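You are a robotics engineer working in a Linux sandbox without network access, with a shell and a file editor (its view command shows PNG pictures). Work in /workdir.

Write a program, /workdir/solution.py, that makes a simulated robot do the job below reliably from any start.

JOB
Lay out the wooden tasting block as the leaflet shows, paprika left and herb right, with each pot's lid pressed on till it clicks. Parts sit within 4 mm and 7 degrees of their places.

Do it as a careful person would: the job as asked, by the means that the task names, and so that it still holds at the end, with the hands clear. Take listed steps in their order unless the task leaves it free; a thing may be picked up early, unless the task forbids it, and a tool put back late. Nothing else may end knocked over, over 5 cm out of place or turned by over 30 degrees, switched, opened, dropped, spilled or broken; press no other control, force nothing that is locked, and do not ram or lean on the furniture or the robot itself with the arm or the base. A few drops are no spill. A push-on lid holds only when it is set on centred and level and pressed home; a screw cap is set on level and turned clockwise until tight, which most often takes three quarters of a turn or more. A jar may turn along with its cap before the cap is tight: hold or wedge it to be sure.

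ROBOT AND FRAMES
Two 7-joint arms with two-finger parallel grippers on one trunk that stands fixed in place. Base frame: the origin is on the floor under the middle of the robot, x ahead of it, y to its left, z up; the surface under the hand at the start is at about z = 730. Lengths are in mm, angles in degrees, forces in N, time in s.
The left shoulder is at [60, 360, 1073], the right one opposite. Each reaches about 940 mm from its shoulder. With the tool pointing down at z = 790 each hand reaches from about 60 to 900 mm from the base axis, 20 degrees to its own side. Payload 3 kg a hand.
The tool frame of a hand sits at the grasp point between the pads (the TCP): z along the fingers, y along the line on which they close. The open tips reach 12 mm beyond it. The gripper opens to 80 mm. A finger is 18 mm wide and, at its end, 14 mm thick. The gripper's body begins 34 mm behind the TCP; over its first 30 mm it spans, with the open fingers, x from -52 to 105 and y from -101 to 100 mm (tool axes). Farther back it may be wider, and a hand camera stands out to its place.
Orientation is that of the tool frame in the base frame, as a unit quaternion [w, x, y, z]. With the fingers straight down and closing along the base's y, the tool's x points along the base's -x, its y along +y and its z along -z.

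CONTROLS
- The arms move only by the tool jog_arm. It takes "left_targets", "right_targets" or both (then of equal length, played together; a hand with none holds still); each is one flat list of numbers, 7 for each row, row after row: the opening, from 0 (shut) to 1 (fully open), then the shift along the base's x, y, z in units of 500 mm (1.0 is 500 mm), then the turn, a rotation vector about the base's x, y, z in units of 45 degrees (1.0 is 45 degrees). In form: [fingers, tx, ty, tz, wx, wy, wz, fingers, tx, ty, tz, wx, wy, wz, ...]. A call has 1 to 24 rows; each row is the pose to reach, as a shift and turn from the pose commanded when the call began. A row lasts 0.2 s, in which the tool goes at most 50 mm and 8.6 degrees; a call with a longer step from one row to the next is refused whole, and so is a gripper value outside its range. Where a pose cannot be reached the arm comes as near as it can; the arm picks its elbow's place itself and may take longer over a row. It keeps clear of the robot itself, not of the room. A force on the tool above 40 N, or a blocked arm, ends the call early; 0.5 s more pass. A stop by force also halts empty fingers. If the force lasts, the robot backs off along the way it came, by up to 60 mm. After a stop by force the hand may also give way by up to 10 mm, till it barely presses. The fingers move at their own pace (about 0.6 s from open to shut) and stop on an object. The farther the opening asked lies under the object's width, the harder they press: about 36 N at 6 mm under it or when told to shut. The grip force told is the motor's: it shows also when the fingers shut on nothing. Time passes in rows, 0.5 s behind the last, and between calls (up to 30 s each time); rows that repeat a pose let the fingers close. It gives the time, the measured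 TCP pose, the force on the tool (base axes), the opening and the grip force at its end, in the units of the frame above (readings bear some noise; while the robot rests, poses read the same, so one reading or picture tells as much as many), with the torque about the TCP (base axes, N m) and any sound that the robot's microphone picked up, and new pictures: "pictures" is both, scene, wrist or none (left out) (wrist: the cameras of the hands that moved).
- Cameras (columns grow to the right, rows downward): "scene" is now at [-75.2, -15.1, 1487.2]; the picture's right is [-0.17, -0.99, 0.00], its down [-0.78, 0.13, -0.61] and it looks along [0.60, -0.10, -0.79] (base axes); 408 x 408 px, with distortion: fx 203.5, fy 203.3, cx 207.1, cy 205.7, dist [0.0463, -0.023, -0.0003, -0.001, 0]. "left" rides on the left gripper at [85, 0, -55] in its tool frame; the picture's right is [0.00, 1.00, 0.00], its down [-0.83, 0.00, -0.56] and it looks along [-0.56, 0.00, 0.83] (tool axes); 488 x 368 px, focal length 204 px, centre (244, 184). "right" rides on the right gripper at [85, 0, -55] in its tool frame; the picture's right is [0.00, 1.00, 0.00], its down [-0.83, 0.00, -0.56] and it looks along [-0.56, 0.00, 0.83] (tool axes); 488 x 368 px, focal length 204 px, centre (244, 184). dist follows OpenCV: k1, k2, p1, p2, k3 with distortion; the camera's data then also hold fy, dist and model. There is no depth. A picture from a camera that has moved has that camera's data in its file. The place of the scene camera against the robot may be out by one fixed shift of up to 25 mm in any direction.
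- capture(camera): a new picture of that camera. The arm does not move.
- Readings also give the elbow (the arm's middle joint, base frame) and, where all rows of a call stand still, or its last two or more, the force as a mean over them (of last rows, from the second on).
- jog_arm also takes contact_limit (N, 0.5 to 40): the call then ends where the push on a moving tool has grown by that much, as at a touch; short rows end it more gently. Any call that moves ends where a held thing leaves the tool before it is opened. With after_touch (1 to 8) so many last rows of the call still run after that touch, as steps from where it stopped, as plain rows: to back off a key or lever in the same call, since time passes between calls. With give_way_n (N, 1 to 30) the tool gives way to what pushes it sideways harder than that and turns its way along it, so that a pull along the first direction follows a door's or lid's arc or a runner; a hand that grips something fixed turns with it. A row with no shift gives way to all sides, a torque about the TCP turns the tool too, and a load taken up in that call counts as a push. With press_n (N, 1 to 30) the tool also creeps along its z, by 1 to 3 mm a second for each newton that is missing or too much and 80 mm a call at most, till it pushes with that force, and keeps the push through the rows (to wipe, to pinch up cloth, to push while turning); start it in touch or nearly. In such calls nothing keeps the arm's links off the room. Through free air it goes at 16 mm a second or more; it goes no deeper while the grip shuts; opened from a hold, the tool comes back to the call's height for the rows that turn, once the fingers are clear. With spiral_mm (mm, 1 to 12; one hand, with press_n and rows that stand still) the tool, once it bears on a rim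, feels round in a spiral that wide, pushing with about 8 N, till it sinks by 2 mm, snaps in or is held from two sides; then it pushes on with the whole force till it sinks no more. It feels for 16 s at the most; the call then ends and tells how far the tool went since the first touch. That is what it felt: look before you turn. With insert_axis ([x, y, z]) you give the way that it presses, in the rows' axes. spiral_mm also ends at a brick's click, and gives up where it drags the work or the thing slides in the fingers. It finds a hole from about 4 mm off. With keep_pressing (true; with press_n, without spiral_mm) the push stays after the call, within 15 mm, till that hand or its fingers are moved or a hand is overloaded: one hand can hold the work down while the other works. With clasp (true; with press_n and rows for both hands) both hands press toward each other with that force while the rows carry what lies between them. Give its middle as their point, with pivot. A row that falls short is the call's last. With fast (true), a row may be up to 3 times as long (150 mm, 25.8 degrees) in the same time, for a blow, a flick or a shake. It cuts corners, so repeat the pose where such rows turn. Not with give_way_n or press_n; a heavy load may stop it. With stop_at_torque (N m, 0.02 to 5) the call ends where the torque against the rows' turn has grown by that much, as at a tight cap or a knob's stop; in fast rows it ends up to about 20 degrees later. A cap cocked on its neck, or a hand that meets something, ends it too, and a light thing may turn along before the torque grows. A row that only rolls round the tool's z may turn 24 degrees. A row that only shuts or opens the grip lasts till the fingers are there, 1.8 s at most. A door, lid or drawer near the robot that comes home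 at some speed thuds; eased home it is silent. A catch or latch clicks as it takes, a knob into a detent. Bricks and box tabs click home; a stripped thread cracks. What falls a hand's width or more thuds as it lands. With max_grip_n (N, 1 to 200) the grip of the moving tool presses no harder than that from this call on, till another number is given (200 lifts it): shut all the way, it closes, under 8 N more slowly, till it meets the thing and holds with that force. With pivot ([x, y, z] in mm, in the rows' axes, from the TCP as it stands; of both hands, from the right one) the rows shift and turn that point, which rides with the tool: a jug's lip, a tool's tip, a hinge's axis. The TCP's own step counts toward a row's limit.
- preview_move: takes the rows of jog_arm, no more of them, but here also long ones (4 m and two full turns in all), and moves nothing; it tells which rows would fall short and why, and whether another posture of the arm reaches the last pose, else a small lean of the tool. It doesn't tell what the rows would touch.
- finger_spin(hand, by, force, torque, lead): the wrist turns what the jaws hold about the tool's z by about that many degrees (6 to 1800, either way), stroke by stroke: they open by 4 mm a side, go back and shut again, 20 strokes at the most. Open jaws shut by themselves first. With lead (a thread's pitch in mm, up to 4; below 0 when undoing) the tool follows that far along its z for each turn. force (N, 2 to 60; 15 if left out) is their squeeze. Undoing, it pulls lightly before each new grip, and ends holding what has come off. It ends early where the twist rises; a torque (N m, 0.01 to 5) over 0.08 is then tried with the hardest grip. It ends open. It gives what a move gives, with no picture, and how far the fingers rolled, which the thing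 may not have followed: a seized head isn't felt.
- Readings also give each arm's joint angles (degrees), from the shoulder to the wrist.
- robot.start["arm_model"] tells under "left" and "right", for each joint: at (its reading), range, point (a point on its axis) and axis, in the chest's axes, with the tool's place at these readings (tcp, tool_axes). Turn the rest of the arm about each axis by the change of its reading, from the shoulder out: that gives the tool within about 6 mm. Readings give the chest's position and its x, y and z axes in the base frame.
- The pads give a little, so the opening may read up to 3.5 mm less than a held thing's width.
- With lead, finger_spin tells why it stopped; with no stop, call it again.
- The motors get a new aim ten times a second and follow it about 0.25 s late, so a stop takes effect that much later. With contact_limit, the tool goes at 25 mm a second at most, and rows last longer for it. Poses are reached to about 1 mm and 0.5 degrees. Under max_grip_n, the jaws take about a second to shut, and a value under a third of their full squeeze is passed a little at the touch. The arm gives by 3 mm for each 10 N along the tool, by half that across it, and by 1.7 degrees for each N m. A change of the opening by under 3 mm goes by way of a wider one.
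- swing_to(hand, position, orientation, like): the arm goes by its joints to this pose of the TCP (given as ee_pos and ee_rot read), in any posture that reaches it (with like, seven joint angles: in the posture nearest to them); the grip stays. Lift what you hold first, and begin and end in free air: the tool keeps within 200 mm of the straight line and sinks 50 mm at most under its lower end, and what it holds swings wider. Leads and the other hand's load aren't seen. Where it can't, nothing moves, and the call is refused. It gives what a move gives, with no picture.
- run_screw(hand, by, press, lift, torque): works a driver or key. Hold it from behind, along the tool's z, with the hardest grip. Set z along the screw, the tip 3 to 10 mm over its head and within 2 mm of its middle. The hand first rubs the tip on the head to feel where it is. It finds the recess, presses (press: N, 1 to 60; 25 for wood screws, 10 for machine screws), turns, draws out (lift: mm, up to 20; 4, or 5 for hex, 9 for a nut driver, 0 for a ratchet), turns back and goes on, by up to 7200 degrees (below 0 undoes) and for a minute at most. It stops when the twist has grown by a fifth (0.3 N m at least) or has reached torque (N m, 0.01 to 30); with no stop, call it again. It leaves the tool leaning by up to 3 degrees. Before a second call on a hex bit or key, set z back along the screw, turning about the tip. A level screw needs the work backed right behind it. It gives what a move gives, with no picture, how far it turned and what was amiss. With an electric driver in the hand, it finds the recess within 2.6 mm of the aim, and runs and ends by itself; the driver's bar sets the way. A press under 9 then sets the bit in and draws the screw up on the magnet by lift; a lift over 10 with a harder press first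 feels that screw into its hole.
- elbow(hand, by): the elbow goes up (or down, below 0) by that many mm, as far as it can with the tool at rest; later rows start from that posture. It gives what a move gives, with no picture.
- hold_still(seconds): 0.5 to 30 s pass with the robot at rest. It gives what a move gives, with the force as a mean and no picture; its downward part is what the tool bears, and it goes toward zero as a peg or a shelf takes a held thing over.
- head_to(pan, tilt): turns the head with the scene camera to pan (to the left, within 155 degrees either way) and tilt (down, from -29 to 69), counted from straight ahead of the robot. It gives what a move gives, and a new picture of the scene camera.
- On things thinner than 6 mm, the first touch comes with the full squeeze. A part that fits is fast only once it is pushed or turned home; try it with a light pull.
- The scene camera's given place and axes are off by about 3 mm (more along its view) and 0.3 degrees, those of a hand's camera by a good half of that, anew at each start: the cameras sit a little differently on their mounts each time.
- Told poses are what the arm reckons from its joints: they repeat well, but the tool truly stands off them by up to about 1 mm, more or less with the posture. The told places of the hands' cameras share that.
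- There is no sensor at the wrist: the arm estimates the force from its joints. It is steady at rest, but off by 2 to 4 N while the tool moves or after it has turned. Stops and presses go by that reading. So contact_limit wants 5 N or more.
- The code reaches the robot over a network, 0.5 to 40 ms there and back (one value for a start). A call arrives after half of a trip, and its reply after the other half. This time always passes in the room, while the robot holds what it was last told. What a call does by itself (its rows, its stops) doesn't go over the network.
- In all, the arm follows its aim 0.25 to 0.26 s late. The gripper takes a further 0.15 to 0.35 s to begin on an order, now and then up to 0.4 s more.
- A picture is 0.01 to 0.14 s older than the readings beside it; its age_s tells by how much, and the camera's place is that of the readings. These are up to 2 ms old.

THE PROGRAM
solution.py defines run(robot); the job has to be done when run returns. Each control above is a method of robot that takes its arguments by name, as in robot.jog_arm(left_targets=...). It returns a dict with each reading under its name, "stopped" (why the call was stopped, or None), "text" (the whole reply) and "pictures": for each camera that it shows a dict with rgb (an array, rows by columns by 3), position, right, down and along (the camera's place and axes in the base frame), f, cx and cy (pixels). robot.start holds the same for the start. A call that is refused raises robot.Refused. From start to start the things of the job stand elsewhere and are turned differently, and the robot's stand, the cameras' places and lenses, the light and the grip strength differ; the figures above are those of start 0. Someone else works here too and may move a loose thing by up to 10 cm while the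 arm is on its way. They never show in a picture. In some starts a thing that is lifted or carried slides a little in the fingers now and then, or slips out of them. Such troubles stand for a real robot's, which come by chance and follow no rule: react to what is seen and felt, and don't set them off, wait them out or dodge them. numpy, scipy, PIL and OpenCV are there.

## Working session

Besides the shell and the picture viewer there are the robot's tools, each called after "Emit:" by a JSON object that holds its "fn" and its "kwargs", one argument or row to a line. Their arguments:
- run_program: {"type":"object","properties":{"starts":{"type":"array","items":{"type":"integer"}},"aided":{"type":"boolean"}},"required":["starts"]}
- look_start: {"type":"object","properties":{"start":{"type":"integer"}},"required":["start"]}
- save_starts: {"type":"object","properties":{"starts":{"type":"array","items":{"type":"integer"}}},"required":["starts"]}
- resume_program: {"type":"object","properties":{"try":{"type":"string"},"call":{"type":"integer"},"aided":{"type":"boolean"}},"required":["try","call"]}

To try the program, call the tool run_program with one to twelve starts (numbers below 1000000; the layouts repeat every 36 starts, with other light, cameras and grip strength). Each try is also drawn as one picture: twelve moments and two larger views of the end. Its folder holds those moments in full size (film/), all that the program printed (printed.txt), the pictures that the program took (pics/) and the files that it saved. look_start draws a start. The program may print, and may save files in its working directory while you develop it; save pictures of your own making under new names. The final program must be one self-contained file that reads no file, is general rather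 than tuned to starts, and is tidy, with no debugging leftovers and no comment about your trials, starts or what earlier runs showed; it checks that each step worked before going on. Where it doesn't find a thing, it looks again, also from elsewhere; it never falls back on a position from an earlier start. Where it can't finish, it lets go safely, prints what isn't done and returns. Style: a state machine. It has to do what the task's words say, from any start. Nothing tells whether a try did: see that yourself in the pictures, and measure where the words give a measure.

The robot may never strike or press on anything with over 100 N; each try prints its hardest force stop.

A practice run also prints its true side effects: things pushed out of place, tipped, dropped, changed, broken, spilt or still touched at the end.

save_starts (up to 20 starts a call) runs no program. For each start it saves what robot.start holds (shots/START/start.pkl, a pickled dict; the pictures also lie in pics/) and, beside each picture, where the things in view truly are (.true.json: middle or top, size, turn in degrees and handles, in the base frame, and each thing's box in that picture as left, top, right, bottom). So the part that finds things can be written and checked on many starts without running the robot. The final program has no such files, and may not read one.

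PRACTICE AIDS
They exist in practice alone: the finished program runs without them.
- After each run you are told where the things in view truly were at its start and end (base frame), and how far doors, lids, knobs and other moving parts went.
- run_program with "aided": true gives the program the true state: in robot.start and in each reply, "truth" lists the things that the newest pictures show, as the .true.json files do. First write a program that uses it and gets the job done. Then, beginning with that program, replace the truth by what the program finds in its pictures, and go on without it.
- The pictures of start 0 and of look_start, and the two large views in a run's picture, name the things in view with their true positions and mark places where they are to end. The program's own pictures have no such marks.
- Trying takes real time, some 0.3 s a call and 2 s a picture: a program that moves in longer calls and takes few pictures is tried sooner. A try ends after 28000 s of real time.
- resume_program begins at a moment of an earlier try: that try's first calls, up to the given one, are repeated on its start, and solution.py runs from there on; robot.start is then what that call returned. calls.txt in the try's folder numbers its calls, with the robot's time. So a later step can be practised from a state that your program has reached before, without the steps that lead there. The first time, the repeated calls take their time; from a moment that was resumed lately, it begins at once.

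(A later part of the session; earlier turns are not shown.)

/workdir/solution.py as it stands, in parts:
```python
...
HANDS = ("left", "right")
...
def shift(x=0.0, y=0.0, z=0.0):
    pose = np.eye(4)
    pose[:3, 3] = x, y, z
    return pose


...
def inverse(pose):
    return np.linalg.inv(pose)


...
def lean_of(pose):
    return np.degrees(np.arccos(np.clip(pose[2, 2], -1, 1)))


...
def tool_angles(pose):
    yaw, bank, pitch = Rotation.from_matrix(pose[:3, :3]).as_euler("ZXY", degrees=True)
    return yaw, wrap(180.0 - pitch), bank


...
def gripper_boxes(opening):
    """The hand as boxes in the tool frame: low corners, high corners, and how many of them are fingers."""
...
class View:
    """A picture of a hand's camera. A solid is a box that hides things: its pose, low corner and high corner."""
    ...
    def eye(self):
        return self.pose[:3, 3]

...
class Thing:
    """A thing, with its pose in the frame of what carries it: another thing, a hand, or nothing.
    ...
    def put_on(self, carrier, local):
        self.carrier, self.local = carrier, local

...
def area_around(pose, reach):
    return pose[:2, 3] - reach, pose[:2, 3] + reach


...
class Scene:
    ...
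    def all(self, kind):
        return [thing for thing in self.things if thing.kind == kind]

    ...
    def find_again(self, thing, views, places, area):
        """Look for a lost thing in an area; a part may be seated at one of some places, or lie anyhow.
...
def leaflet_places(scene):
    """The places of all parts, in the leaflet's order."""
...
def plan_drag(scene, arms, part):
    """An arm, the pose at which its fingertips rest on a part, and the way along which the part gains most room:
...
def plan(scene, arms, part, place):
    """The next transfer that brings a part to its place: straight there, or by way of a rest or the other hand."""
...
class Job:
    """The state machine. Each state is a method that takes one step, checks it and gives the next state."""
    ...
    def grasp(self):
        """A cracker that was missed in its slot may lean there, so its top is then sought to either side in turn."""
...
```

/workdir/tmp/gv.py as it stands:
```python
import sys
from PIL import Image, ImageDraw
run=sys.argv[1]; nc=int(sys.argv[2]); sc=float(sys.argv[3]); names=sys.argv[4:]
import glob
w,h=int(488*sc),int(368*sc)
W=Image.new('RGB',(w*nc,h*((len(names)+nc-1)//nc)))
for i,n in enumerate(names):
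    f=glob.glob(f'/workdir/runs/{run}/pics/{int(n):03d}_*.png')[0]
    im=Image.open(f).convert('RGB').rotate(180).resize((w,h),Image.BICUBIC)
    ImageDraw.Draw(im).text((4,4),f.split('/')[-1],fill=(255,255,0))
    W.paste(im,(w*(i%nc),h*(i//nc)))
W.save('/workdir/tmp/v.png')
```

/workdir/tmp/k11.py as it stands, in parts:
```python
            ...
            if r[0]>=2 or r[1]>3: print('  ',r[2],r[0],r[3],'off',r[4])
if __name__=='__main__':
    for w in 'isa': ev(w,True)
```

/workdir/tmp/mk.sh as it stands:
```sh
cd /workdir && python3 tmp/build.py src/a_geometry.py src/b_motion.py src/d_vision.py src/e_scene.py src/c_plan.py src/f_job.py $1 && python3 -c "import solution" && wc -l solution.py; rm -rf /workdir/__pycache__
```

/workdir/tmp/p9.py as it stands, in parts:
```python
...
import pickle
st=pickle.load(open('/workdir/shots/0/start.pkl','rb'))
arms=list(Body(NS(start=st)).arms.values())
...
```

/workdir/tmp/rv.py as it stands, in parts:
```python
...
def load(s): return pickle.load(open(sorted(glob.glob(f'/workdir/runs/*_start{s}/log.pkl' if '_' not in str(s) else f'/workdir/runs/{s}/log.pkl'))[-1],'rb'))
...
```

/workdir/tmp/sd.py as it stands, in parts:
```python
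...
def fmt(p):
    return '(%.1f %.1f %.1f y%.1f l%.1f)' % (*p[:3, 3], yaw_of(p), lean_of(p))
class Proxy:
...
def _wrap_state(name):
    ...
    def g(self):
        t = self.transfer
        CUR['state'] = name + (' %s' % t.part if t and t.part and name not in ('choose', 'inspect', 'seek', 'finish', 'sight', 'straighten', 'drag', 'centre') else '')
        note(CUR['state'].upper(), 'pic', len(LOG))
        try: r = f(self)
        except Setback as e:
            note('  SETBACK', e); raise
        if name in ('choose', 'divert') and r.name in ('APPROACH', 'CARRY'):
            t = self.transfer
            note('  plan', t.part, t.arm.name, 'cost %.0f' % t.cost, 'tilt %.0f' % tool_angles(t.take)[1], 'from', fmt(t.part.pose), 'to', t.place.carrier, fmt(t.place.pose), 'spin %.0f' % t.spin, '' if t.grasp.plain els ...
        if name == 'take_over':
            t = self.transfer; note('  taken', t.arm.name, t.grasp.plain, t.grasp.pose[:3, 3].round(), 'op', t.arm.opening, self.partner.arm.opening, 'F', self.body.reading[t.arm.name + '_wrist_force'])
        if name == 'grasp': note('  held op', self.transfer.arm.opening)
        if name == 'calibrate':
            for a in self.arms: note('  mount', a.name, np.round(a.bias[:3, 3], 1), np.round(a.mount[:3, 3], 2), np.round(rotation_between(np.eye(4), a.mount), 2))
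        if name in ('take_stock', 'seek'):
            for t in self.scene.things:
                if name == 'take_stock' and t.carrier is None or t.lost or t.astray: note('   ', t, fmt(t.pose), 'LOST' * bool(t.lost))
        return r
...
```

View /workdir/tmp/v1.png

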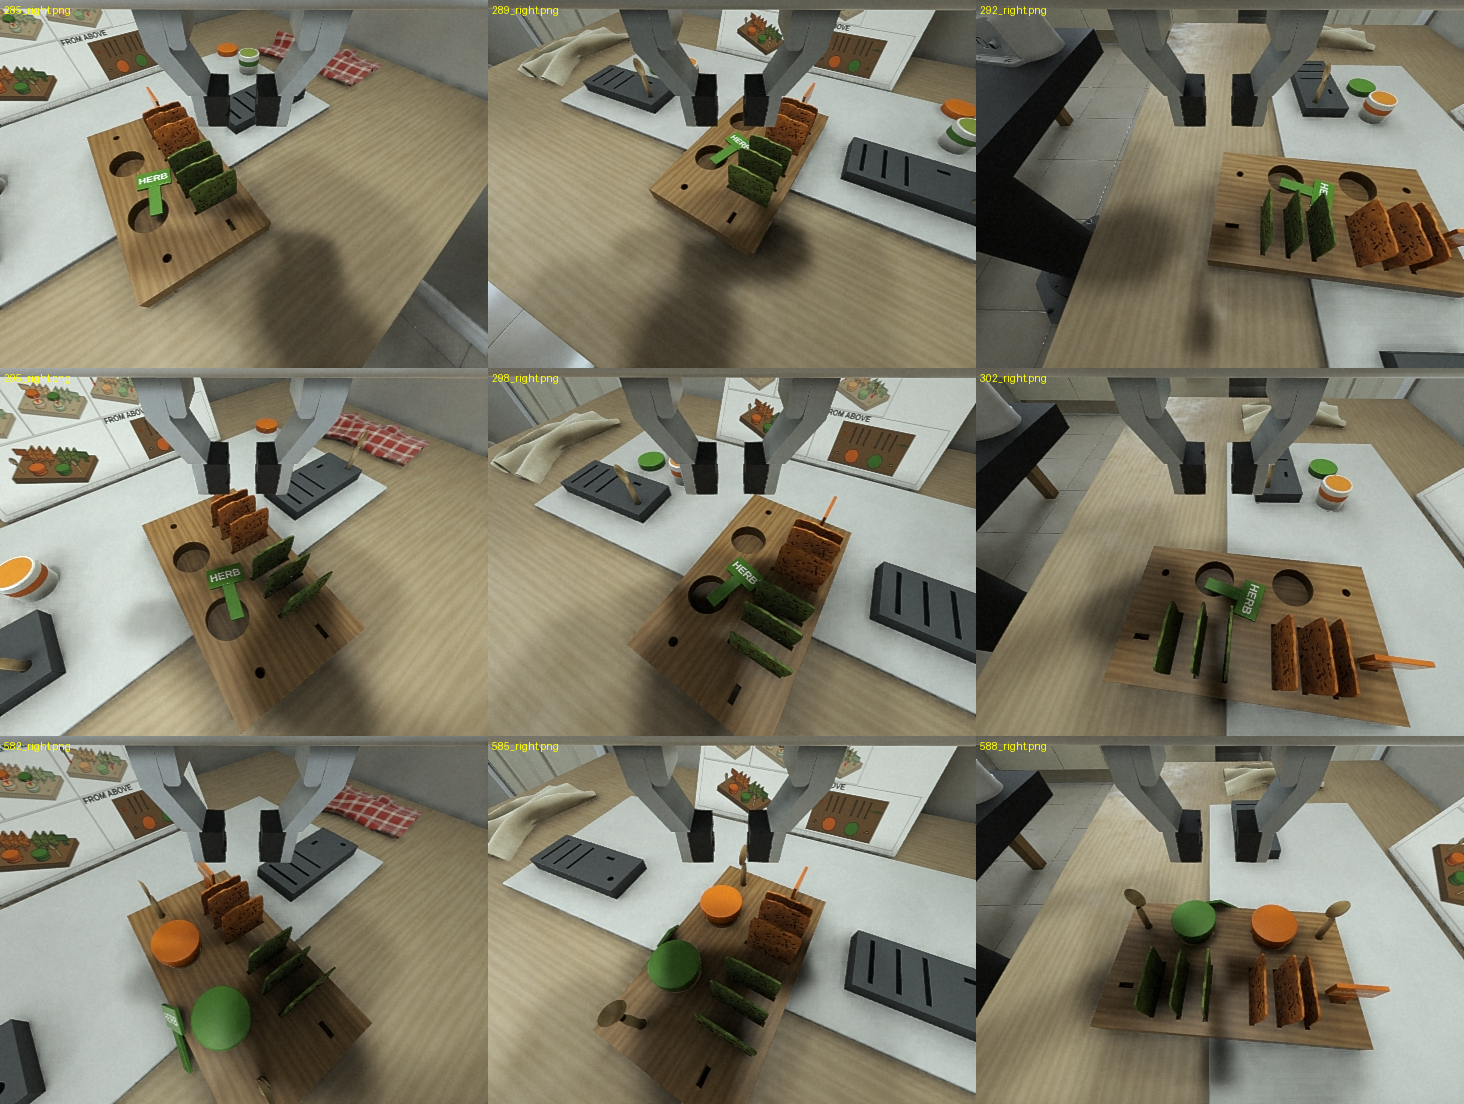

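View /workdir/tmp/v.png

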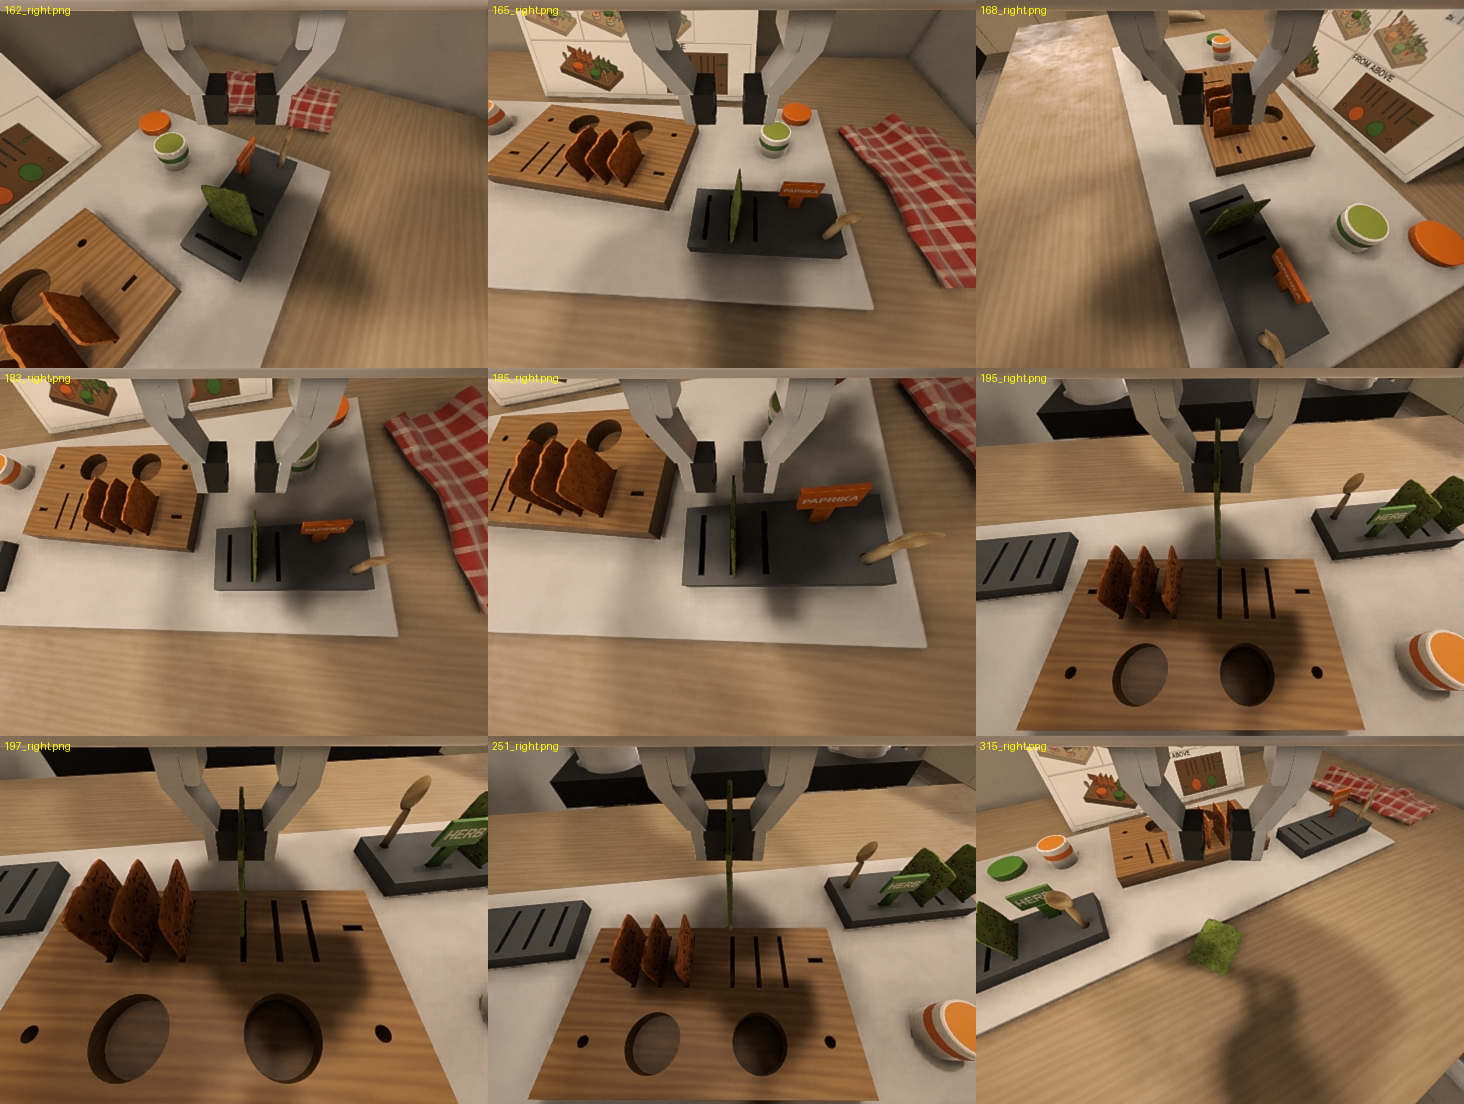

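```bash
cd /workdir && sh tmp/mk.sh tmp/dev.py
```

```text
2266 solution.py
```

Emit:
{"fn": "run_program", "kwargs": {
  "starts": [341,344],
  "aided": true
}}

```text
start 341: the program ran to its end; ended at 681 s after 455 calls; force stops 0; side effects: none; picture: runs/052_start341/film.png
truly, at the start (base frame, mm): tasting block middle [723.0, -134.0, 752.0], turned 83.0 degrees; paprika cracker middle [619.0, -307.0, 777.0], turned -90.0 degrees; paprika cracker middle [621.0, 165.0, 777.0], turned -90.0 degrees; paprika cracker middle [619.0, -363.0, 777.0], turned -90.0 degrees; paprika dip pot middle [779.0, 76.0, 759.0], turned -46.0 degrees; tasting spoon middle [603.0, 60.0, 785.0], turned -90.0 degrees; paprika sign middle [637.0, -408.0, 776.0], turned -90.0 degrees; herb cracker middle [621.0, 193.0, 777.0], turned -90.0 degrees; herb cracker middle [619.0, -335.0, 777.0], turned -90.0 degrees; herb cracker middle [621.0, 137.0, 777.0], turned -90.0 degrees; herb dip pot middle [748.0, -393.0, 759.0], turned 28.0 degrees; tasting spoon middle [601.0, -440.0, 785.0], turned -90.0 degrees; herb sign middle [639.0, 92.0, 776.0], turned -90.0 degrees; orange pot lid middle [829.0, -440.0, 746.0], turned 30.0 degrees; green pot lid middle [798.0, 160.0, 746.0], turned -32.0 degrees; slotted holder middle [619.0, -374.0, 750.0], turned -90.0 degrees
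truly, at the end (base frame, mm): tasting block middle [723.0, -134.0, 752.0], turned 83.0 degrees; paprika cracker middle [685.0, -152.0, 779.0], turned 82.0 degrees; paprika cracker middle [679.0, -203.0, 779.0], turned 83.0 degrees; paprika cracker middle [681.0, -178.0, 779.0], turned 83.0 degrees; tasting spoon middle [775.0, -36.0, 787.0], turned 83.0 degrees; paprika sign middle [674.0, -237.0, 778.0], turned 82.0 degrees; herb cracker middle [691.0, -108.0, 779.0], turned 82.0 degrees; herb cracker middle [695.0, -80.0, 780.0], turned 83.0 degrees; tasting spoon middle [747.0, -242.0, 787.0], turned 83.0 degrees; herb sign middle [702.0, -22.0, 778.0], turned 83.0 degrees; orange pot lid middle [755.0, -184.0, 783.0], turned 35.0 degrees; green pot lid middle [767.0, -94.0, 783.0], turned -87.0 degrees; slotted holder middle [619.0, -374.0, 750.0], turned -90.0 degrees; red cloth middle [690.0, -614.0, 735.0], its own corners [[825.0, -543.0, 731.0], [818.0, -689.0, 731.0], [567.0, -714.0, 731.0], [560.0, -578.0, 731.0]], 56% lying open; cream cloth middle [707.0, 400.0, 739.0], its own corners [[584.0, 305.0, 731.0], [591.0, 456.0, 731.0], [829.0, 501.0, 731.0], [828.0, 340.0, 731.0]], 43% lying open; spice jar middle [370.0, -573.0, 1340.0], turned 168.0 degrees
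Done: every part is in its place, and both lids clicked.

start 344: the program ran to its end; ended at 806 s after 562 calls; force stops 0; side effects: none; picture: runs/052_start344/film.png
truly, at the start (base frame, mm): tasting block middle [666.0, -93.0, 752.0], turned 174.0 degrees; paprika cracker middle [725.0, -243.0, 777.0], turned -90.0 degrees; paprika cracker middle [725.0, 229.0, 777.0], turned -90.0 degrees; paprika cracker middle [725.0, -299.0, 777.0], turned -90.0 degrees; paprika dip pot middle [811.0, 109.0, 759.0], turned -148.0 degrees; tasting spoon middle [707.0, 123.0, 785.0], turned -90.0 degrees; paprika sign middle [743.0, -344.0, 776.0], turned -90.0 degrees; herb cracker middle [725.0, 257.0, 777.0], turned -90.0 degrees; herb cracker middle [725.0, -271.0, 777.0], turned -90.0 degrees; herb cracker middle [725.0, 201.0, 777.0], turned -90.0 degrees; herb dip pot middle [838.0, -377.0, 759.0], turned 104.0 degrees; tasting spoon middle [707.0, -377.0, 785.0], turned -90.0 degrees; herb sign middle [743.0, 156.0, 776.0], turned -90.0 degrees; orange pot lid middle [940.0, -393.0, 746.0], turned 33.0 degrees; green pot lid middle [822.0, 194.0, 746.0], turned -157.0 degrees; slotted holder middle [725.0, -310.0, 750.0], turned -90.0 degrees
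truly, at the end (base frame, mm): tasting block middle [666.0, -93.0, 752.0], turned 174.0 degrees; paprika cracker middle [684.0, -131.0, 779.0], turned 174.0 degrees; paprika cracker middle [737.0, -134.0, 779.0], turned 174.0 degrees; paprika cracker middle [710.0, -132.0, 779.0], turned 174.0 degrees; paprika dip pot middle [716.0, -59.0, 765.0], turned 154.0 degrees; tasting spoon middle [567.0, -44.0, 787.0], turned 174.0 degrees; paprika sign middle [769.0, -138.0, 778.0], turned 174.0 degrees; herb cracker middle [641.0, -124.0, 779.0], turned 174.0 degrees; herb cracker middle [588.0, -120.0, 779.0], turned 174.0 degrees; herb cracker middle [615.0, -121.0, 779.0], turned 174.0 degrees; herb dip pot middle [625.0, -49.0, 765.0], turned -171.0 degrees; tasting spoon middle [773.0, -65.0, 787.0], turned 174.0 degrees; herb sign middle [555.0, -116.0, 778.0], turned 174.0 degrees; orange pot lid middle [716.0, -59.0, 783.0], turned -63.0 degrees; green pot lid middle [625.0, -49.0, 783.0], turned 135.0 degrees; slotted holder middle [725.0, -310.0, 750.0], turned -90.0 degrees
Done: every part is in its place, and both lids clicked.
```

```bash
cd /workdir && python3 tmp/gv.py 051_start341 3 1.0 328 340 342 369 381 383 422 424 464 && cat runs/051_start341/pics/342_left.json && sed -n 168,345p runs/051_start341/calls.txt | awk '{printf "%s:%s:%s ", $1,$2,substr($4,1,3)}'; nproc; uptime
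```

```text
{"position": [428.7, -1.0, 841.1], "right": [0.7795, 0.5984, 0.1854], "down": [0.421, -0.7195, 0.5524], "along": [0.4639, -0.3525, -0.8127], "f": 203.6, "cx": 244.0, "cy": 184.0, "age_s": 0.035}168:251.3:jog 169:254.5:jog 170:256.2:jog 171:257.2:jog 172:259.9:jog 173:261.0:jog 174:261.9:jog 175:263.6:jog 176:264.7:jog 177:265.6:jog 178:267.2:jog 179:268.4:jog 180:269.3:jog 181:270.9:jog 182:272.0:jog 183:272.9:jog 184:274.7:jog 185:275.8:jog 186:276.7:jog 187:278.3:jog 188:279.4:jog 189:280.3:jog 190:281.8:jog 191:282.9:jog 192:283.8:jog 193:285.6:jog 194:286.7:jog 195:287.8:jog 196:289.7:jog 197:290.8:jog 198:291.7:jog 199:293.2:jog 200:294.3:jog 201:295.2:jog 202:297.1:jog 203:298.2:jog 204:299.1:jog 205:301.2:jog 206:302.3:jog 207:303.2:jog 208:304.7:jog 209:305.9:jog 210:306.8:jog 211:308.4:jog 212:309.5:jog 213:311.0:jog 214:312.9:jog 215:313.9:swi 216:314.9:hol 217:314.9:cap 218:316.7:jog 219:316.7:cap 220:317.7:jog 221:321.3:jog 222:323.0:jog 223:323.9:jog 224:326.2:jog 225:327.4:jog 226:328.3:jog 227:330.4:jog 228:331.7:jog 229:332.6:jog 230:334.7:jog 231:336.0:jog 232:336.9:jog 233:338.9:jog 234:340.2:jog 235:341.2:jog 236:343.3:jog 237:344.6:jog 238:345.6:jog 239:347.1:jog 240:348.2:jog 241:349.1:jog 242:350.7:jog 243:351.8:jog 244:352.7:jog 245:354.9:jog 246:356.2:jog 247:357.3:jog 248:359.6:jog 249:360.9:jog 250:361.8:jog 251:363.4:jog 252:364.5:jog 253:365.4:jog 254:367.3:jog 255:368.6:jog 256:369.5:jog 257:371.8:jog 258:373.1:jog 259:374.0:jog 260:375.6:jog 261:376.7:jog 262:377.6:jog 263:379.2:jog 264:380.3:jog 265:381.6:jog 266:383.3:jog 267:387.4:swi 268:388.4:hol 269:390.1:jog 270:394.8:jog 271:395.9:jog 272:397.6:jog 273:399.1:jog 274:401.3:swi 275:402.3:hol 276:402.3:cap 277:404.6:swi 278:405.6:hol 279:405.6:cap 280:407.9:swi 281:408.9:hol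 282:408.9:cap 283:420.3:swi 284:421.3:hol 285:421.3:cap 286:423.6:swi 287:424.6:hol 288:424.6:cap 289:426.9:swi 290:427.9:hol 291:427.9:cap 292:441.6:swi 293:442.8:swi 294:443.8:hol 295:445.0:jog 296:446.6:swi 297:448.4:swi 298:449.4:hol 299:449.4:cap 300:452.0:jog 301:452.0:cap 302:453.1:jog 303:456.1:jog 304:459.4:jog 305:461.1:jog 306:462.4:jog 307:465.8:jog 308:468.1:swi 309:470.4:swi 310:471.4:hol 311:473.8:swi 312:475.1:swi 313:476.1:hol 314:476.1:cap 315:478.3:swi 316:479.3:hol 317:479.3:cap 318:481.5:swi 319:482.5:hol 320:482.5:cap 321:495.4:swi 322:496.4:hol 323:496.4:cap 324:498.7:swi 325:499.7:hol 326:499.7:cap 327:502.0:swi 328:503.0:hol 329:503.0:cap 330:521.2:swi 331:522.4:swi 332:523.4:hol 333:524.8:jog 334:526.6:swi 335:528.8:swi 336:529.8:hol 337:529.9:cap 338:532.4:jog 339:532.4:cap 340:533.5:jog 341:536.8:jog 342:540.1:jog 343:541.4:jog 344:542.7:jog 345:546.0:jog 2
 03:55:18 up 21:54,  0 users,  load average: 0.07, 0.07, 0.13
```

View /workdir/tmp/v.png

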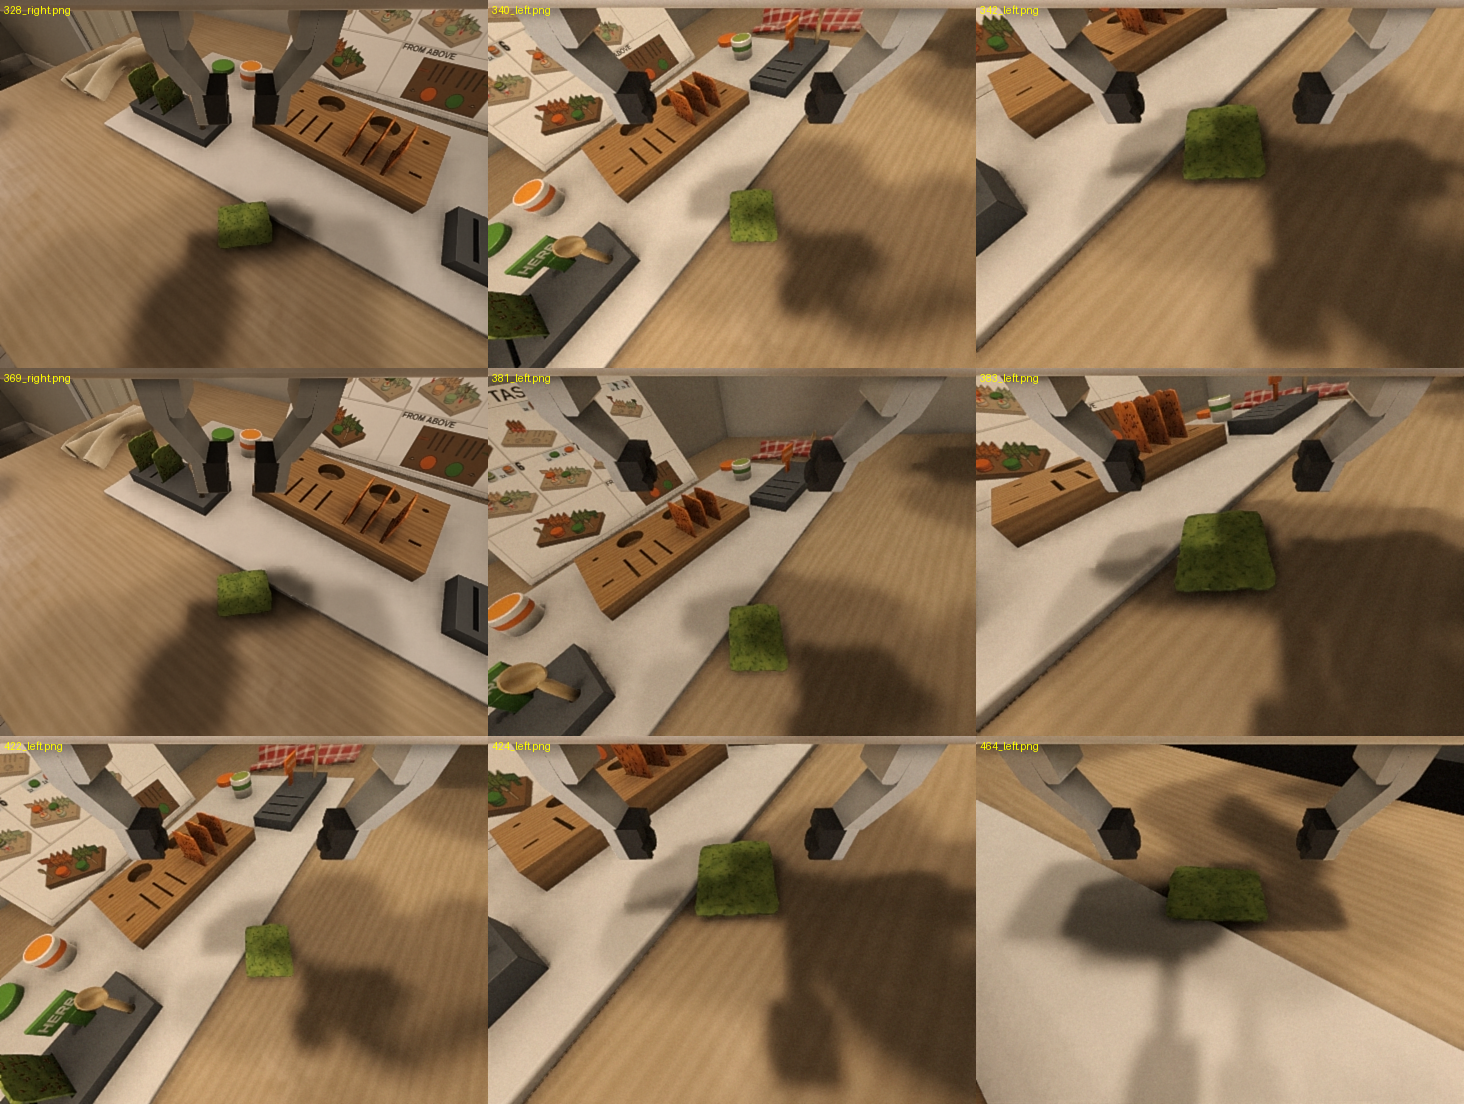

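```bash
cd /workdir && cat src/b_motion.py | sed -n 95,330p; grep -n "class View" -A45 src/d_vision.py
```

```text
        return self.jog(poses + poses[-1:], **options)

    def go(self, goal, step=25.0, **options):
        """Go straight to a nearby pose through free air."""
        for _ in range(2):
            reply = self.line(goal, step, **options)
            if reply["stopped"]:
                raise Setback(f"the {self.name} hand was stopped: {reply['stopped']}")
            if distance(self.pose, goal) < 3:
                return
            self.aim = self.pose
        raise Setback(f"the {self.name} hand fell short")

    def touch(self, goal, force, step=2.5, beyond=6.0):
        """Go down to a pose, and a little beyond, till the hand bears on something; gives the height left."""
        reply = self.line(shift(z=-beyond - 0.4 * (force - 8)) @ goal, step, contact_limit=force)
        if "left the tool" in (reply["stopped"] or ""):
            raise Setback(f"the {self.name} hand lost its hold")
        return self.pose[2, 3] - goal[2, 3]

    def ease_off(self):
        """Stop pressing on whatever keeps the fingertips short of their aim."""
        short = (inverse(self.pose) @ self.aim)[2, 3]
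        if short > 1:
            self.line(self.aim @ shift(z=-short))

    def rise(self, height, step=20.0):
        if self.aim[2, 3] < height - 3:
            self.go(shift(z=height - self.aim[2, 3]) @ self.aim, step)

    def set_opening(self, opening, **options):
        self.asked_opening = opening
        return self.jog([self.aim], **options)

    def swing(self, joints, pose=None):
        pose = self.kinematics.forward(joints)[0] if pose is None else pose
        x, y, z, w = Rotation.from_matrix(pose[:3, :3]).as_quat()
        reply = self.body.call("swing_to", hand=self.name, position=(inverse(self.bias) @ pose)[:3, 3].tolist(),
                               orientation=[float(v) for v in (w, x, y, z)], like=[float(v) for v in joints])
        self.aim = self.pose if reply["stopped"] else pose
        if reply["stopped"]:
            raise Setback(f"the {self.name} arm was stopped: {reply['stopped']}")

    def unfold(self):
        """From any posture to one with the elbow ahead and inward, which all later moves keep."""
        x, y, z = self.aim[:3, 3]
        if abs(y) > 510:
            self.go(shift(480 - x, 300 * np.sign(y) - y, max(0.0, 960 - z)) @ self.aim)
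        self.swing(np.array([15.0 if self.name == "right" else 0.0, 12, 0, 104, 0, 64, 15]))
        self.swing(self.kinematics.solve(self.pose), self.pose)

    def route(self, goal):
        """Poses on the straight way to the goal and their joint angles, turning the way that takes least effort."""
        joints = self.kinematics.solve(goal)
        if joints is None:
            raise Setback(f"the {self.name} hand cannot reach that far")
        first, last = (np.r_[pose[:3, 3], tool_angles(pose)] for pose in (self.pose, goal))
        ways = []
        for extra in (0, 360, -360):
            keys = np.linspace(first, last + [0, 0, 0, extra, 0, 0], 9)[1:-1]
            poses = [self.kinematics.drawn_in(tool_pose(key[:3], *key[3:])) for key in keys]
            ways.append([(pose, self.kinematics.solve(pose)) for pose in poses] + [(goal, joints)])
        return min(ways, key=self.effort)

    def effort(self, way):
        return np.abs(np.diff([self.joints] + [joints for _, joints in way if joints is not None], axis=0)).sum()

    def keeps_to(self, way):
        """Whether one swing to the end of a way stays close to all of it."""
        end = way[-1][1]
        for share, (pose, _) in zip(np.linspace(0, 1, len(way) + 1)[1:], way[:-1]):
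            passed = self.kinematics.forward(self.joints + share * (end - self.joints))[0]
            if distance(passed, pose) > 45 or passed[2, 3] < pose[2, 3] - 10 or passed[:3, 2] @ pose[:3, 2] < 0.99:
                return False
        return True

    def follow(self, way):
        while way:
            stops = [i for i, (_, joints) in enumerate(way[:-1])
                     if joints is not None and self.kinematics.slack(joints) > 4 and joints[3] > 45] + [len(way) - 1]
            stop = max((i for i in stops if self.keeps_to(way[:i + 1])), default=stops[0])
            self.swing(way[stop][1], way[stop][0])
            way = way[stop + 1:]

    def travel(self, goal):
        """Up to a height that clears everything, then across to the goal, which lies at least that high.
        The arm comes to rest there, since a picture is a little older than the pose that is told with it."""
        self.rise(self.TRAVEL_Z)
        try:
            self.follow(self.route(goal))
        except Refusal:
            self.unfold()
            self.follow(self.route(goal))
        self.body.call("hold_still", seconds=0.5)

    def above(self, pose):
        return shift(z=max(0.0, self.TRAVEL_Z - pose[2, 3])) @ pose

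    def vantages(self, target, height=925.0):
        """Three poses at one point, as nearly over a target as the arm reaches, that see it from three sides."""
        ahead = target[:2, 3] - self.kinematics.shoulder[:2]
        bearing = np.degrees(np.arctan2(ahead[1], ahead[0]))
        for back in sorted(range(-120, 600, 15), key=lambda back: abs(back - 20)):
            x, y = target[:2, 3] - back * unit(ahead)
            poses = [tool_pose((x, y, height), bearing + side) for side in (-65, 0, 65)]
            if all(self.kinematics.strain(pose) < 8 for pose in poses):
                return poses
        raise Setback(f"the {self.name} hand cannot look there")
131:class View:
132-    """A picture of a hand's camera. A solid is a box that hides things: its pose, low corner and high corner."""
133-
134-    def __init__(self, picture, arm, solids):
135-        self.rgb = picture["rgb"].astype(np.float32)
136-        self.tints = tint_distances(self.rgb)
137-        self.focal, self.centre = picture["f"], np.array([picture["cx"], picture["cy"]]) - 0.5
138-        axes = Rotation.from_matrix(np.c_[picture["right"], picture["down"], picture["along"]])
139-        self.pose = arm.bias @ nudge(np.r_[picture["position"], axes.as_rotvec(degrees=True)]) @ arm.mount
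140-        self.arm, self.solids = arm, solids
141-
142-    @property
143-    def eye(self):
144-        return self.pose[:3, 3]
145-
146-    def remounted(self, mount, bias=np.eye(4)):
147-        view = copy(self)
148-        view.pose = bias @ self.pose @ mount
149-        return view
150-
151-    def project(self, points):
152-        local = (points - self.eye) @ self.pose[:3, :3]
153-        return local[..., :2] / np.maximum(local[..., 2:], 1e-3) * self.focal + self.centre
154-
155-    def sample(self, pixels):
156-        """The colours at a grid of pixel positions."""
157-        return cv2.remap(self.rgb, pixels.astype(np.float32), None, cv2.INTER_CUBIC, borderMode=cv2.BORDER_REPLICATE)
158-
159-    def tint_gaps(self, points, tint):
160-        """How far, in mm across the line of sight, each point is from anything of this tint."""
161-        height, width = self.rgb.shape[:2]
162-        pixels = np.round(self.project(points)).astype(int)
163-        gaps = self.tints[tint][pixels[..., 1].clip(0, height - 1), pixels[..., 0].clip(0, width - 1)]
164-        return gaps * ((points - self.eye) @ self.pose[:3, 2]) / self.focal
165-
166-    def first_hits(self, rays, solids):
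167-        """How many times its own length each ray goes from the eye till it enters a solid."""
168-        hits = np.full(len(rays), np.inf)
169-        for pose, low, high in solids:
170-            eye, local = apply(inverse(pose), self.eye), rays @ pose[:3, :3] + 1e-9
171-            a, b = (low - eye) / local, (high - eye) / local
172-            enters, leaves = np.minimum(a, b).max(1), np.maximum(a, b).min(1)
173-            hits = np.where((enters <= leaves) & (leaves >= 0), np.minimum(hits, enters), hits)
174-        return hits
175-
176-    def depths(self, solids):
```

```bash
cd /workdir && sed -n 1,94p src/b_motion.py; ls shots | head -5; grep -n -A9 "TAKE_STOCK" runs/052_start341/notes.txt | grep -v fit | head -14; grep -n "mount" runs/052_start34*/notes.txt; grep -n -B2 -A60 "SETBACK\|SEEK" runs/052_start344/notes.txt | grep -v "    fit\|confirm\|lean" | cut -c1-200 | head -70; grep -n "def gripper_gaps" -B32 -A22 src/a_geometry.py
```

```text
from a_geometry import *


# ---------------------------------------------------------------------------------------------- moving

PARKING = {"left": (400.0, 500.0, 910.0), "right": (400.0, -500.0, 910.0)}


class Setback(Exception):
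    """A step did not work out as planned."""


class Refusal(Setback):
    """The robot refused a call, and nothing moved."""


class Body:
    """The robot and its newest readings."""

    def __init__(self, robot):
        self.robot = robot
        self.reading = robot.start
        self.clicks = 0
        chest = shift(*robot.start["chest position"])
        chest[:3, :3] = Rotation.from_matrix(np.array(robot.start["chest axes"]).T).as_matrix()
        self.arms = {name: Arm(self, name, Kinematics(robot.start["arm_model"][name], chest)) for name in HANDS}

    def call(self, control, **arguments):
        try:
            reply = getattr(self.robot, control)(**arguments)
        except self.robot.Refused as refusal:
            raise Refusal(f"{control} was refused: {refusal}") from refusal
        self.reading = {**self.reading, **reply}
        self.clicks += "snap" in str(reply.get("heard"))
        return reply


class Arm:
    """An arm with its hand. The bias corrects the places that it tells, the mount those of its camera."""

    TRAVEL_Z = 910.0

    def __init__(self, body, name, kinematics):
        self.body, self.name, self.kinematics = body, name, kinematics
        self.bias, self.mount = np.eye(4), np.eye(4)
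        self.asked_opening = 80.0
        self.aim = self.pose
        self.parking = tool_pose(PARKING[name])

    @property
    def pose(self):
        w, x, y, z = self.body.reading[self.name + "_ee_rot"]
        pose = shift(*self.body.reading[self.name + "_ee_pos"])
        pose[:3, :3] = Rotation.from_quat([x, y, z, w]).as_matrix()
        return self.bias @ pose

    @property
    def joints(self):
        return np.array(self.body.reading[self.name + "_joint angles"], float)

    @property
    def opening(self):
        return self.body.reading[self.name + "_opening"]

    @property
    def parked(self):
        return distance(self.pose, self.parking) < 10

    def correct(self, bias, mount):
        self.bias, self.aim, self.mount = bias @ self.bias, bias @ self.aim, self.mount @ mount

    def jog(self, poses, **options):
        """Pass through the poses, one a row, in one call. Rows count from the pose last asked for."""
        start, rows = self.aim, []
        for pose in poses:
            rows += [self.asked_opening / 80, *(pose[:3, 3] - start[:3, 3]) / 500, *rotation_between(start, pose) / 45]
        reply = self.body.call("jog_arm", **{self.name + "_targets": [float(v) for v in rows]}, **options)
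        if "on the row's line" in (reply["stopped"] or ""):
            along = unit(poses[-1][:3, 3] - start[:3, 3])
            self.aim = shift(*along * (along @ (self.pose[:3, 3] - start[:3, 3]))) @ start
        else:
            self.aim = self.pose if reply["stopped"] or "press_n" in options else poses[-1]
        return reply

    def line(self, goal, step=25.0, **options):
        """Go straight to a nearby pose; the reply tells whether the move was stopped."""
        start = self.aim
        spin = rotation_between(start, goal)
        count = min(23, int(max(distance(start, goal) / step, np.linalg.norm(spin) / 6)) + 1)
        poses = []
        for share in np.linspace(0, 1, count + 1)[1:]:
            pose = shift(*(start[:3, 3] + share * (goal[:3, 3] - start[:3, 3])))
            pose[:3, :3] = Rotation.from_rotvec(share * spin, degrees=True).as_matrix() @ start[:3, :3]
            poses.append(pose)
0
1
10
100
101
6:  70.6 #49 TAKE_STOCK pic 9
7-  70.6 #49     block (722.7 -133.7 764.0 y82.6 l0.0) 
8-  70.6 #49     board (694.6 -123.3 740.0 y-90.2 l0.0) 
9-  70.6 #49     holder (618.6 -373.9 760.0 y-90.2 l0.0) 
10-  70.6 #49     holder (620.6 126.6 760.0 y-90.3 l0.0) 
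11-  70.6 #49     paprika lid (829.3 -441.3 740.0 y0.0 l0.0) 
12-  70.6 #49     herb lid (798.3 159.8 740.0 y0.0 l0.0) 
13-  70.6 #49     paprika pot (779.0 75.5 740.0 y0.0 l0.0) 
14-  70.6 #49     herb pot (747.8 -393.7 740.0 y0.0 l0.0) 
15-  70.6 #49 CHOOSE pic 9
runs/052_start341/notes.txt:4:  70.6 #49   mount left [ 0.2 -0.7 -0. ] [-0.53 -1.8   0.9 ] [ 0.02 -0.08 -0.03]
runs/052_start341/notes.txt:5:  70.6 #49   mount right [0. 0. 0.] [-1.08 -1.77  1.87] [0.08 0.1  0.12]
runs/052_start344/notes.txt:4:  68.6 #49   mount left [-1.5 -0.8 -0. ] [-1.37 -1.57  3.27] [-0.14 -0.07  0.02]
runs/052_start344/notes.txt:5:  68.6 #49   mount right [0. 0. 0.] [-0.5  -0.82  3.03] [-0.09 -0.15 -0.08]
183- 487.9 #324 CHOOSE pic 66
184: 487.9 #324 SEEK pic 66
185- 506.0 #338     silhouette lid 3 q0.89 (525.2 126.2 743.3 y162.3 l170.9) 
187- 506.0 #338 CHOOSE pic 69
188- 506.0 #338   plan paprika lid left cost 27 tilt 9 from (524.9 127.1 732.6 y0.4 l9.3) to board (588.2 222.1 730.0 y-90.0 l0.0) spin 129 
189- 506.0 #338 APPROACH PAPRIKA LID pic 69
192- 521.2 #344 GRASP PAPRIKA LID pic 71
193- 530.5 #349   held op 49.9
194- 530.5 #349 CARRY PAPRIKA LID pic 71
195- 535.9 #354 INSERT PAPRIKA LID pic 73
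196- 540.1 #356     touch 8 left -0.0 op 49.9
197- 540.1 #356 RELEASE PAPRIKA LID pic 73
199- 545.2 #360 CHOOSE pic 74
200- 545.2 #360   plan paprika lid left cost 2 tilt -0 from (588.1 218.9 730.0 y-90.0 l0.0) to paprika pot (714.4 -58.4 777.0 y174.3 l0.0) spin 18 
201- 545.2 #360 APPROACH PAPRIKA LID pic 74
204- 550.9 #366 GRASP PAPRIKA LID pic 76
205- 560.1 #371   held op 49.9
206- 560.1 #371 CARRY PAPRIKA LID pic 76
209- 565.8 #376 PRESS_LID PAPRIKA LID pic 78
210- 569.6 #378     touch 8 left 0.9 op 49.9
211- 569.6 #379   HEARD snap
212- 572.4 #379     touch 16 left -1.2 op 49.9
213- 572.4 #379 RELEASE PAPRIKA LID pic 78
215- 577.5 #383 CHOOSE pic 79
216- 577.5 #383   plan herb lid left cost 5 tilt -0 from (821.1 195.8 740.0 y0.0 l0.0) to herb pot (623.3 -50.0 777.0 y174.1 l0.0) spin 117 
217- 577.5 #383 APPROACH HERB LID pic 79
220- 584.0 #389 GRASP HERB LID pic 81
221- 592.9 #394   held op 49.9
222- 592.9 #394 CARRY HERB LID pic 81
225- 597.8 #399 PRESS_LID HERB LID pic 83
226- 601.7 #401     touch 8 left 5.6 op 49.9
227- 601.7 #402   HEARD snap
228- 601.7 #402   STOPPED stopped in row 2 (left hand): it sank and bears again, or is held from two sides; the commanded pose is now the measured one
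229- 604.0 #402 RELEASE HERB LID pic 83
231- 608.5 #406 CHOOSE pic 84
232- 608.5 #406   plan spoon right cost 5 tilt 0 from (706.4 -376.7 744.0 y-89.8 l0.0) to block (772.2 -65.4 746.0 y174.1 l0.0) spin 0 
233- 608.5 #406 APPROACH SPOON pic 84
236- 621.0 #415 GRASP SPOON pic 86
237- 629.0 #420   held op 5.2
238- 629.0 #420 CARRY SPOON pic 86
241- 635.6 #425 INSERT SPOON pic 88
242- 640.9 #427     touch 8 left -0.2 op 5.2
243- 640.9 #427 RELEASE SPOON pic 88
142-    """A part's pose when it is turned end for end, in the frame that it had before."""
143-    return shift(z=HEIGHT[kind]) @ turn("x" if kind == "cracker" else "y", 180)
144-
145-
146-# ---------------------------------------------------------------------------------------------- the arms
147-
148-def gripper_boxes(opening):
149-    """The hand as boxes in the tool frame: low corners, high corners, and how many of them are fingers."""
150-    half = opening / 2
151-    fingers = [((-9.5, half, -8), (9.5, half + 14.5, 12)), ((-10, half + 6, -12), (10, half + 17.5, -8)),
152-               ((-11, half + 8, -17), (11, half + 21, -12)), ((-13, half + 9, -34), (13, half + 27, -17))]
153-    fingers += [((a[0], -b[1], a[2]), (b[0], -a[1], b[2])) for a, b in fingers]
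154-    body = [((-19, -102, -52), (19, 102, -34)), ((-31, -105, -125), (31, 105, -50)),
155-            ((72, -19, -86), (108, 19, -46)), ((25, -9, -102), (80, 9, -64)), ((-54, -19, -88), (-28, 19, -42)),
156-            ((-75, -75, -270), (75, 75, -115))]
157-    low, high = np.array(fingers + body, float).transpose(1, 0, 2)
158-    return low, high, len(fingers)
159-
160-
161-def gripper_points(opening):
162-    low, high, count = gripper_boxes(opening)
163-    return np.vstack([box_points(*box, 6.0 if i < count else 15.0) for i, box in enumerate(zip(low, high))])
164-
165-
166-def box_gaps(points, low, high):
167-    """The distance from each box to the nearest point."""
168-    if not len(points):
169-        return np.full(len(low), np.inf)
170-    outside = np.maximum(low[:, None] - points, points - high[:, None])
171-    return (np.linalg.norm(np.maximum(outside, 0), axis=2) + np.minimum(outside.max(2), 0)).min(1)
172-
173-
174:def gripper_gaps(pose, opening, points, floor=-np.inf):
175-    """The room that the fingers and the body of a hand leave to the points, and the body to the floor."""
176-    low, high, count = gripper_boxes(opening)
177-    local = apply(inverse(pose), points)
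178-    gaps = box_gaps(local[(np.abs(local[:, :2]) < 140).all(1) & (local[:, 2] < 45)], low, high)
179-    up = pose[2, :3]
180-    lowest = pose[2, 3] + np.minimum(low * up, high * up).sum(1)
181-    return gaps[:count].min(), min(gaps[count:].min(), lowest[count:].min() - floor)
182-
183-
184-class Kinematics:
185-    """One arm's joints. Postures keep the elbow swung inward, away from the walls and shelves."""
186-
187-    SWIVEL = 22.0
188-
189-    def __init__(self, model, chest):
190-        self.rest = np.array(model["at"], float)
191-        self.limits = np.array(model["range"], float)
192-        self.points = apply(chest, model["point"])
193-        self.axes = unit(np.array(model["axis"], float) @ chest[:3, :3].T)
194-        self.tool = shift(*apply(chest, model["tcp"]))
195-        self.tool[:3, :3] = chest[:3, :3] @ Rotation.from_matrix(np.array(model["tool_axes"]).T).as_matrix()
196-        self.shoulder = self.points[0]
```

```bash
cd /workdir && cp tmp/final_v4.py solution.py && cat > tmp/off5.py <<'E'
import sys,json,pickle,time,importlib.util,glob
import numpy as np
from PIL import Image
sp=importlib.util.spec_from_file_location('S',sys.argv[1] if len(sys.argv)>1 else 'solution.py'); S=importlib.util.module_from_spec(sp); sys.modules['S']=S; sp.loader.exec_module(S)
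from S import *
class R:
    start=pickle.load(open('shots/0/start.pkl','rb')); Refused=Exception
def fmt(p): return '(%.1f %.1f %.1f y%.1f l%.1f)'%(*p[:3,3],np.degrees(np.arctan2(p[1,0],p[0,0])),lean_of(p))
def setup(s,placed):
    LOG=pickle.load(open(f'runs/052_start{s}/log.pkl','rb'))
    job=Job(R()); P=LOG[9]
    for h in HANDS:
        Q=next(p for p in LOG[9:] if p['hand']==h); job.body.arms[h].mount=Q['mount']; job.body.arms[h].bias=Q['bias']
    P=next(p for p in LOG[9:] if placed(p))
    things=[Thing(k,f,pose) for k,f,pose,*_ in P['things']]
    for t,(k,f,pose,lost,held,c) in zip(things,P['things']):
        if c is not None: t.put_on(things[c],inverse(P['things'][c][2])@pose)
    sc=job.scene; sc.things=things; sc.block=sc.all('block')[0]; sc.board=sc.all('board')[0]
    job.places=leaflet_places(sc)
    return job
def views(job,s,ns,opening=16):
    out=[]
    for n in ns:
        f=glob.glob(f'runs/051_start{s}/pics/{n:03d}_*.json')[0]; p=json.load(open(f)); p['rgb']=np.array(Image.open(f[:-4]+'png').convert('RGB'))
        arm=job.body.arms['left' if 'left' in f else 'right']
        cam=np.eye(4); cam[:3,:3]=np.c_[p['right'],p['down'],p['along']]; cam[:3,3]=p['position']
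        loc=np.eye(4); loc[:3,:3]=np.c_[[0,1,0],[-0.83,0,-0.56],[-0.56,0,0.83]]; loc[:3,3]=85,0,-55
        tool=cam@np.linalg.inv(loc)
        low,high,fi=gripper_boxes(opening)
        out.append(View(p,arm,[(tool,a-1,b+1) for a,b in zip(low[:fi+1],high[:fi+1])]))
    return out
def show(t):
    if not t.arm: print('  no plan'); return
    print('  plan',t.arm.name,'cost %.0f'%t.cost,'w',t.grasp.width,'room',t.grasp.room,'slack',t.grasp.slack,'at',t.grasp.pose[:3,3].round(),'take',fmt(t.take),np.round(tool_angles(t.take)))
def case341():
    job=setup(341,lambda p:p['tag'].startswith('approach herb cracker')); sc=job.scene
    part=min((c for c in sc.all('cracker') if c.flavour=='herb'),key=lambda c:c.pose[1,3])
    part.put_on(None,shift(485,-50,730)); part.lost=part.tumbled=True
    print(sc.find_again(part,views(job,341,(315,318,321)),[],area_around(part.pose,170)),fmt(part.middle))
    print(sc.find_again(part,views(job,341,(325,328,331)),[],area_around(part.middle,70)),fmt(part.middle))
    return job,part,next(p for p in job.places if p.kind=='cracker' and p.flavour=='herb')
def case344():
    job=setup(344,lambda p:p['tag'].startswith('approach herb sign')); sc=job.scene
    part=next(c for c in sc.all('sign') if c.flavour=='herb')
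    part.put_on(None,shift(580,-100,850)); part.lost=part.tumbled=True
    print(sc.find_again(part,views(job,344,(285,289,292)),[],area_around(part.pose,170)),fmt(part.middle))
    print(sc.find_again(part,views(job,344,(295,298,302)),[],area_around(part.middle,70)),fmt(part.middle))
    return job,part,next(p for p in job.places if p.kind=='sign' and p.flavour=='herb')
if __name__=='__main__':
  for case in (case341,case344):
    job,part,place=case(); sc=job.scene
    pickle.dump((part.pose,),open(f'tmp/{case.__name__}.pkl','wb'))
    for i in range(3):
        t0=time.time(); t=plan(sc,job.arms,part,place); show(t); print('   %.1fs'%(time.time()-t0))
        if not t.arm: break
        part.misses.append(t.take)
    d=plan_drag(sc,job.arms,part); print('  drag',d and (d[0].name,fmt(d[1]),d[2].round()))
E
timeout 280 python3 tmp/off5.py
```

```text
True (507.0 -77.4 739.5 y14.8 l85.5)
True (507.5 -77.8 739.3 y13.6 l85.4)
  plan left cost 77 w 54.0 room 8 slack 17 at [-4.  1. 12.] take (494.6 -60.7 741.6 y127.8 l180.0) [-52.   0.   0.]
   4.8s
  plan left cost 80 w 54.0 room 8 slack 17 at [-4.  1. 11.] take (494.0 -59.9 741.5 y127.8 l166.0) [-52.  14.   0.]
   7.5s
  plan left cost 94 w 54.0 room 8 slack 17 at [-4.  1. 10.] take (493.4 -59.2 741.1 y-52.2 l152.0) [128. -28.   0.]
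   10.1s
  drag ('left', '(507.5 -77.8 754.6 y-0.0 l180.0)', array([-36.,   0.,   0.]))
True (644.6 -68.6 767.4 y68.8 l89.9)
True (645.1 -68.9 766.2 y69.1 l90.2)
  no plan
   8.2s
  drag ('right', '(645.1 -68.9 780.6 y-90.0 l180.0)', array([ 0., 36.,  0.]))
```

```bash
cd /workdir && python3 tmp/gv.py 051_start344 3 1.0 324 327 330 352 355 358 380 383 386
```

```text
(no output)
```

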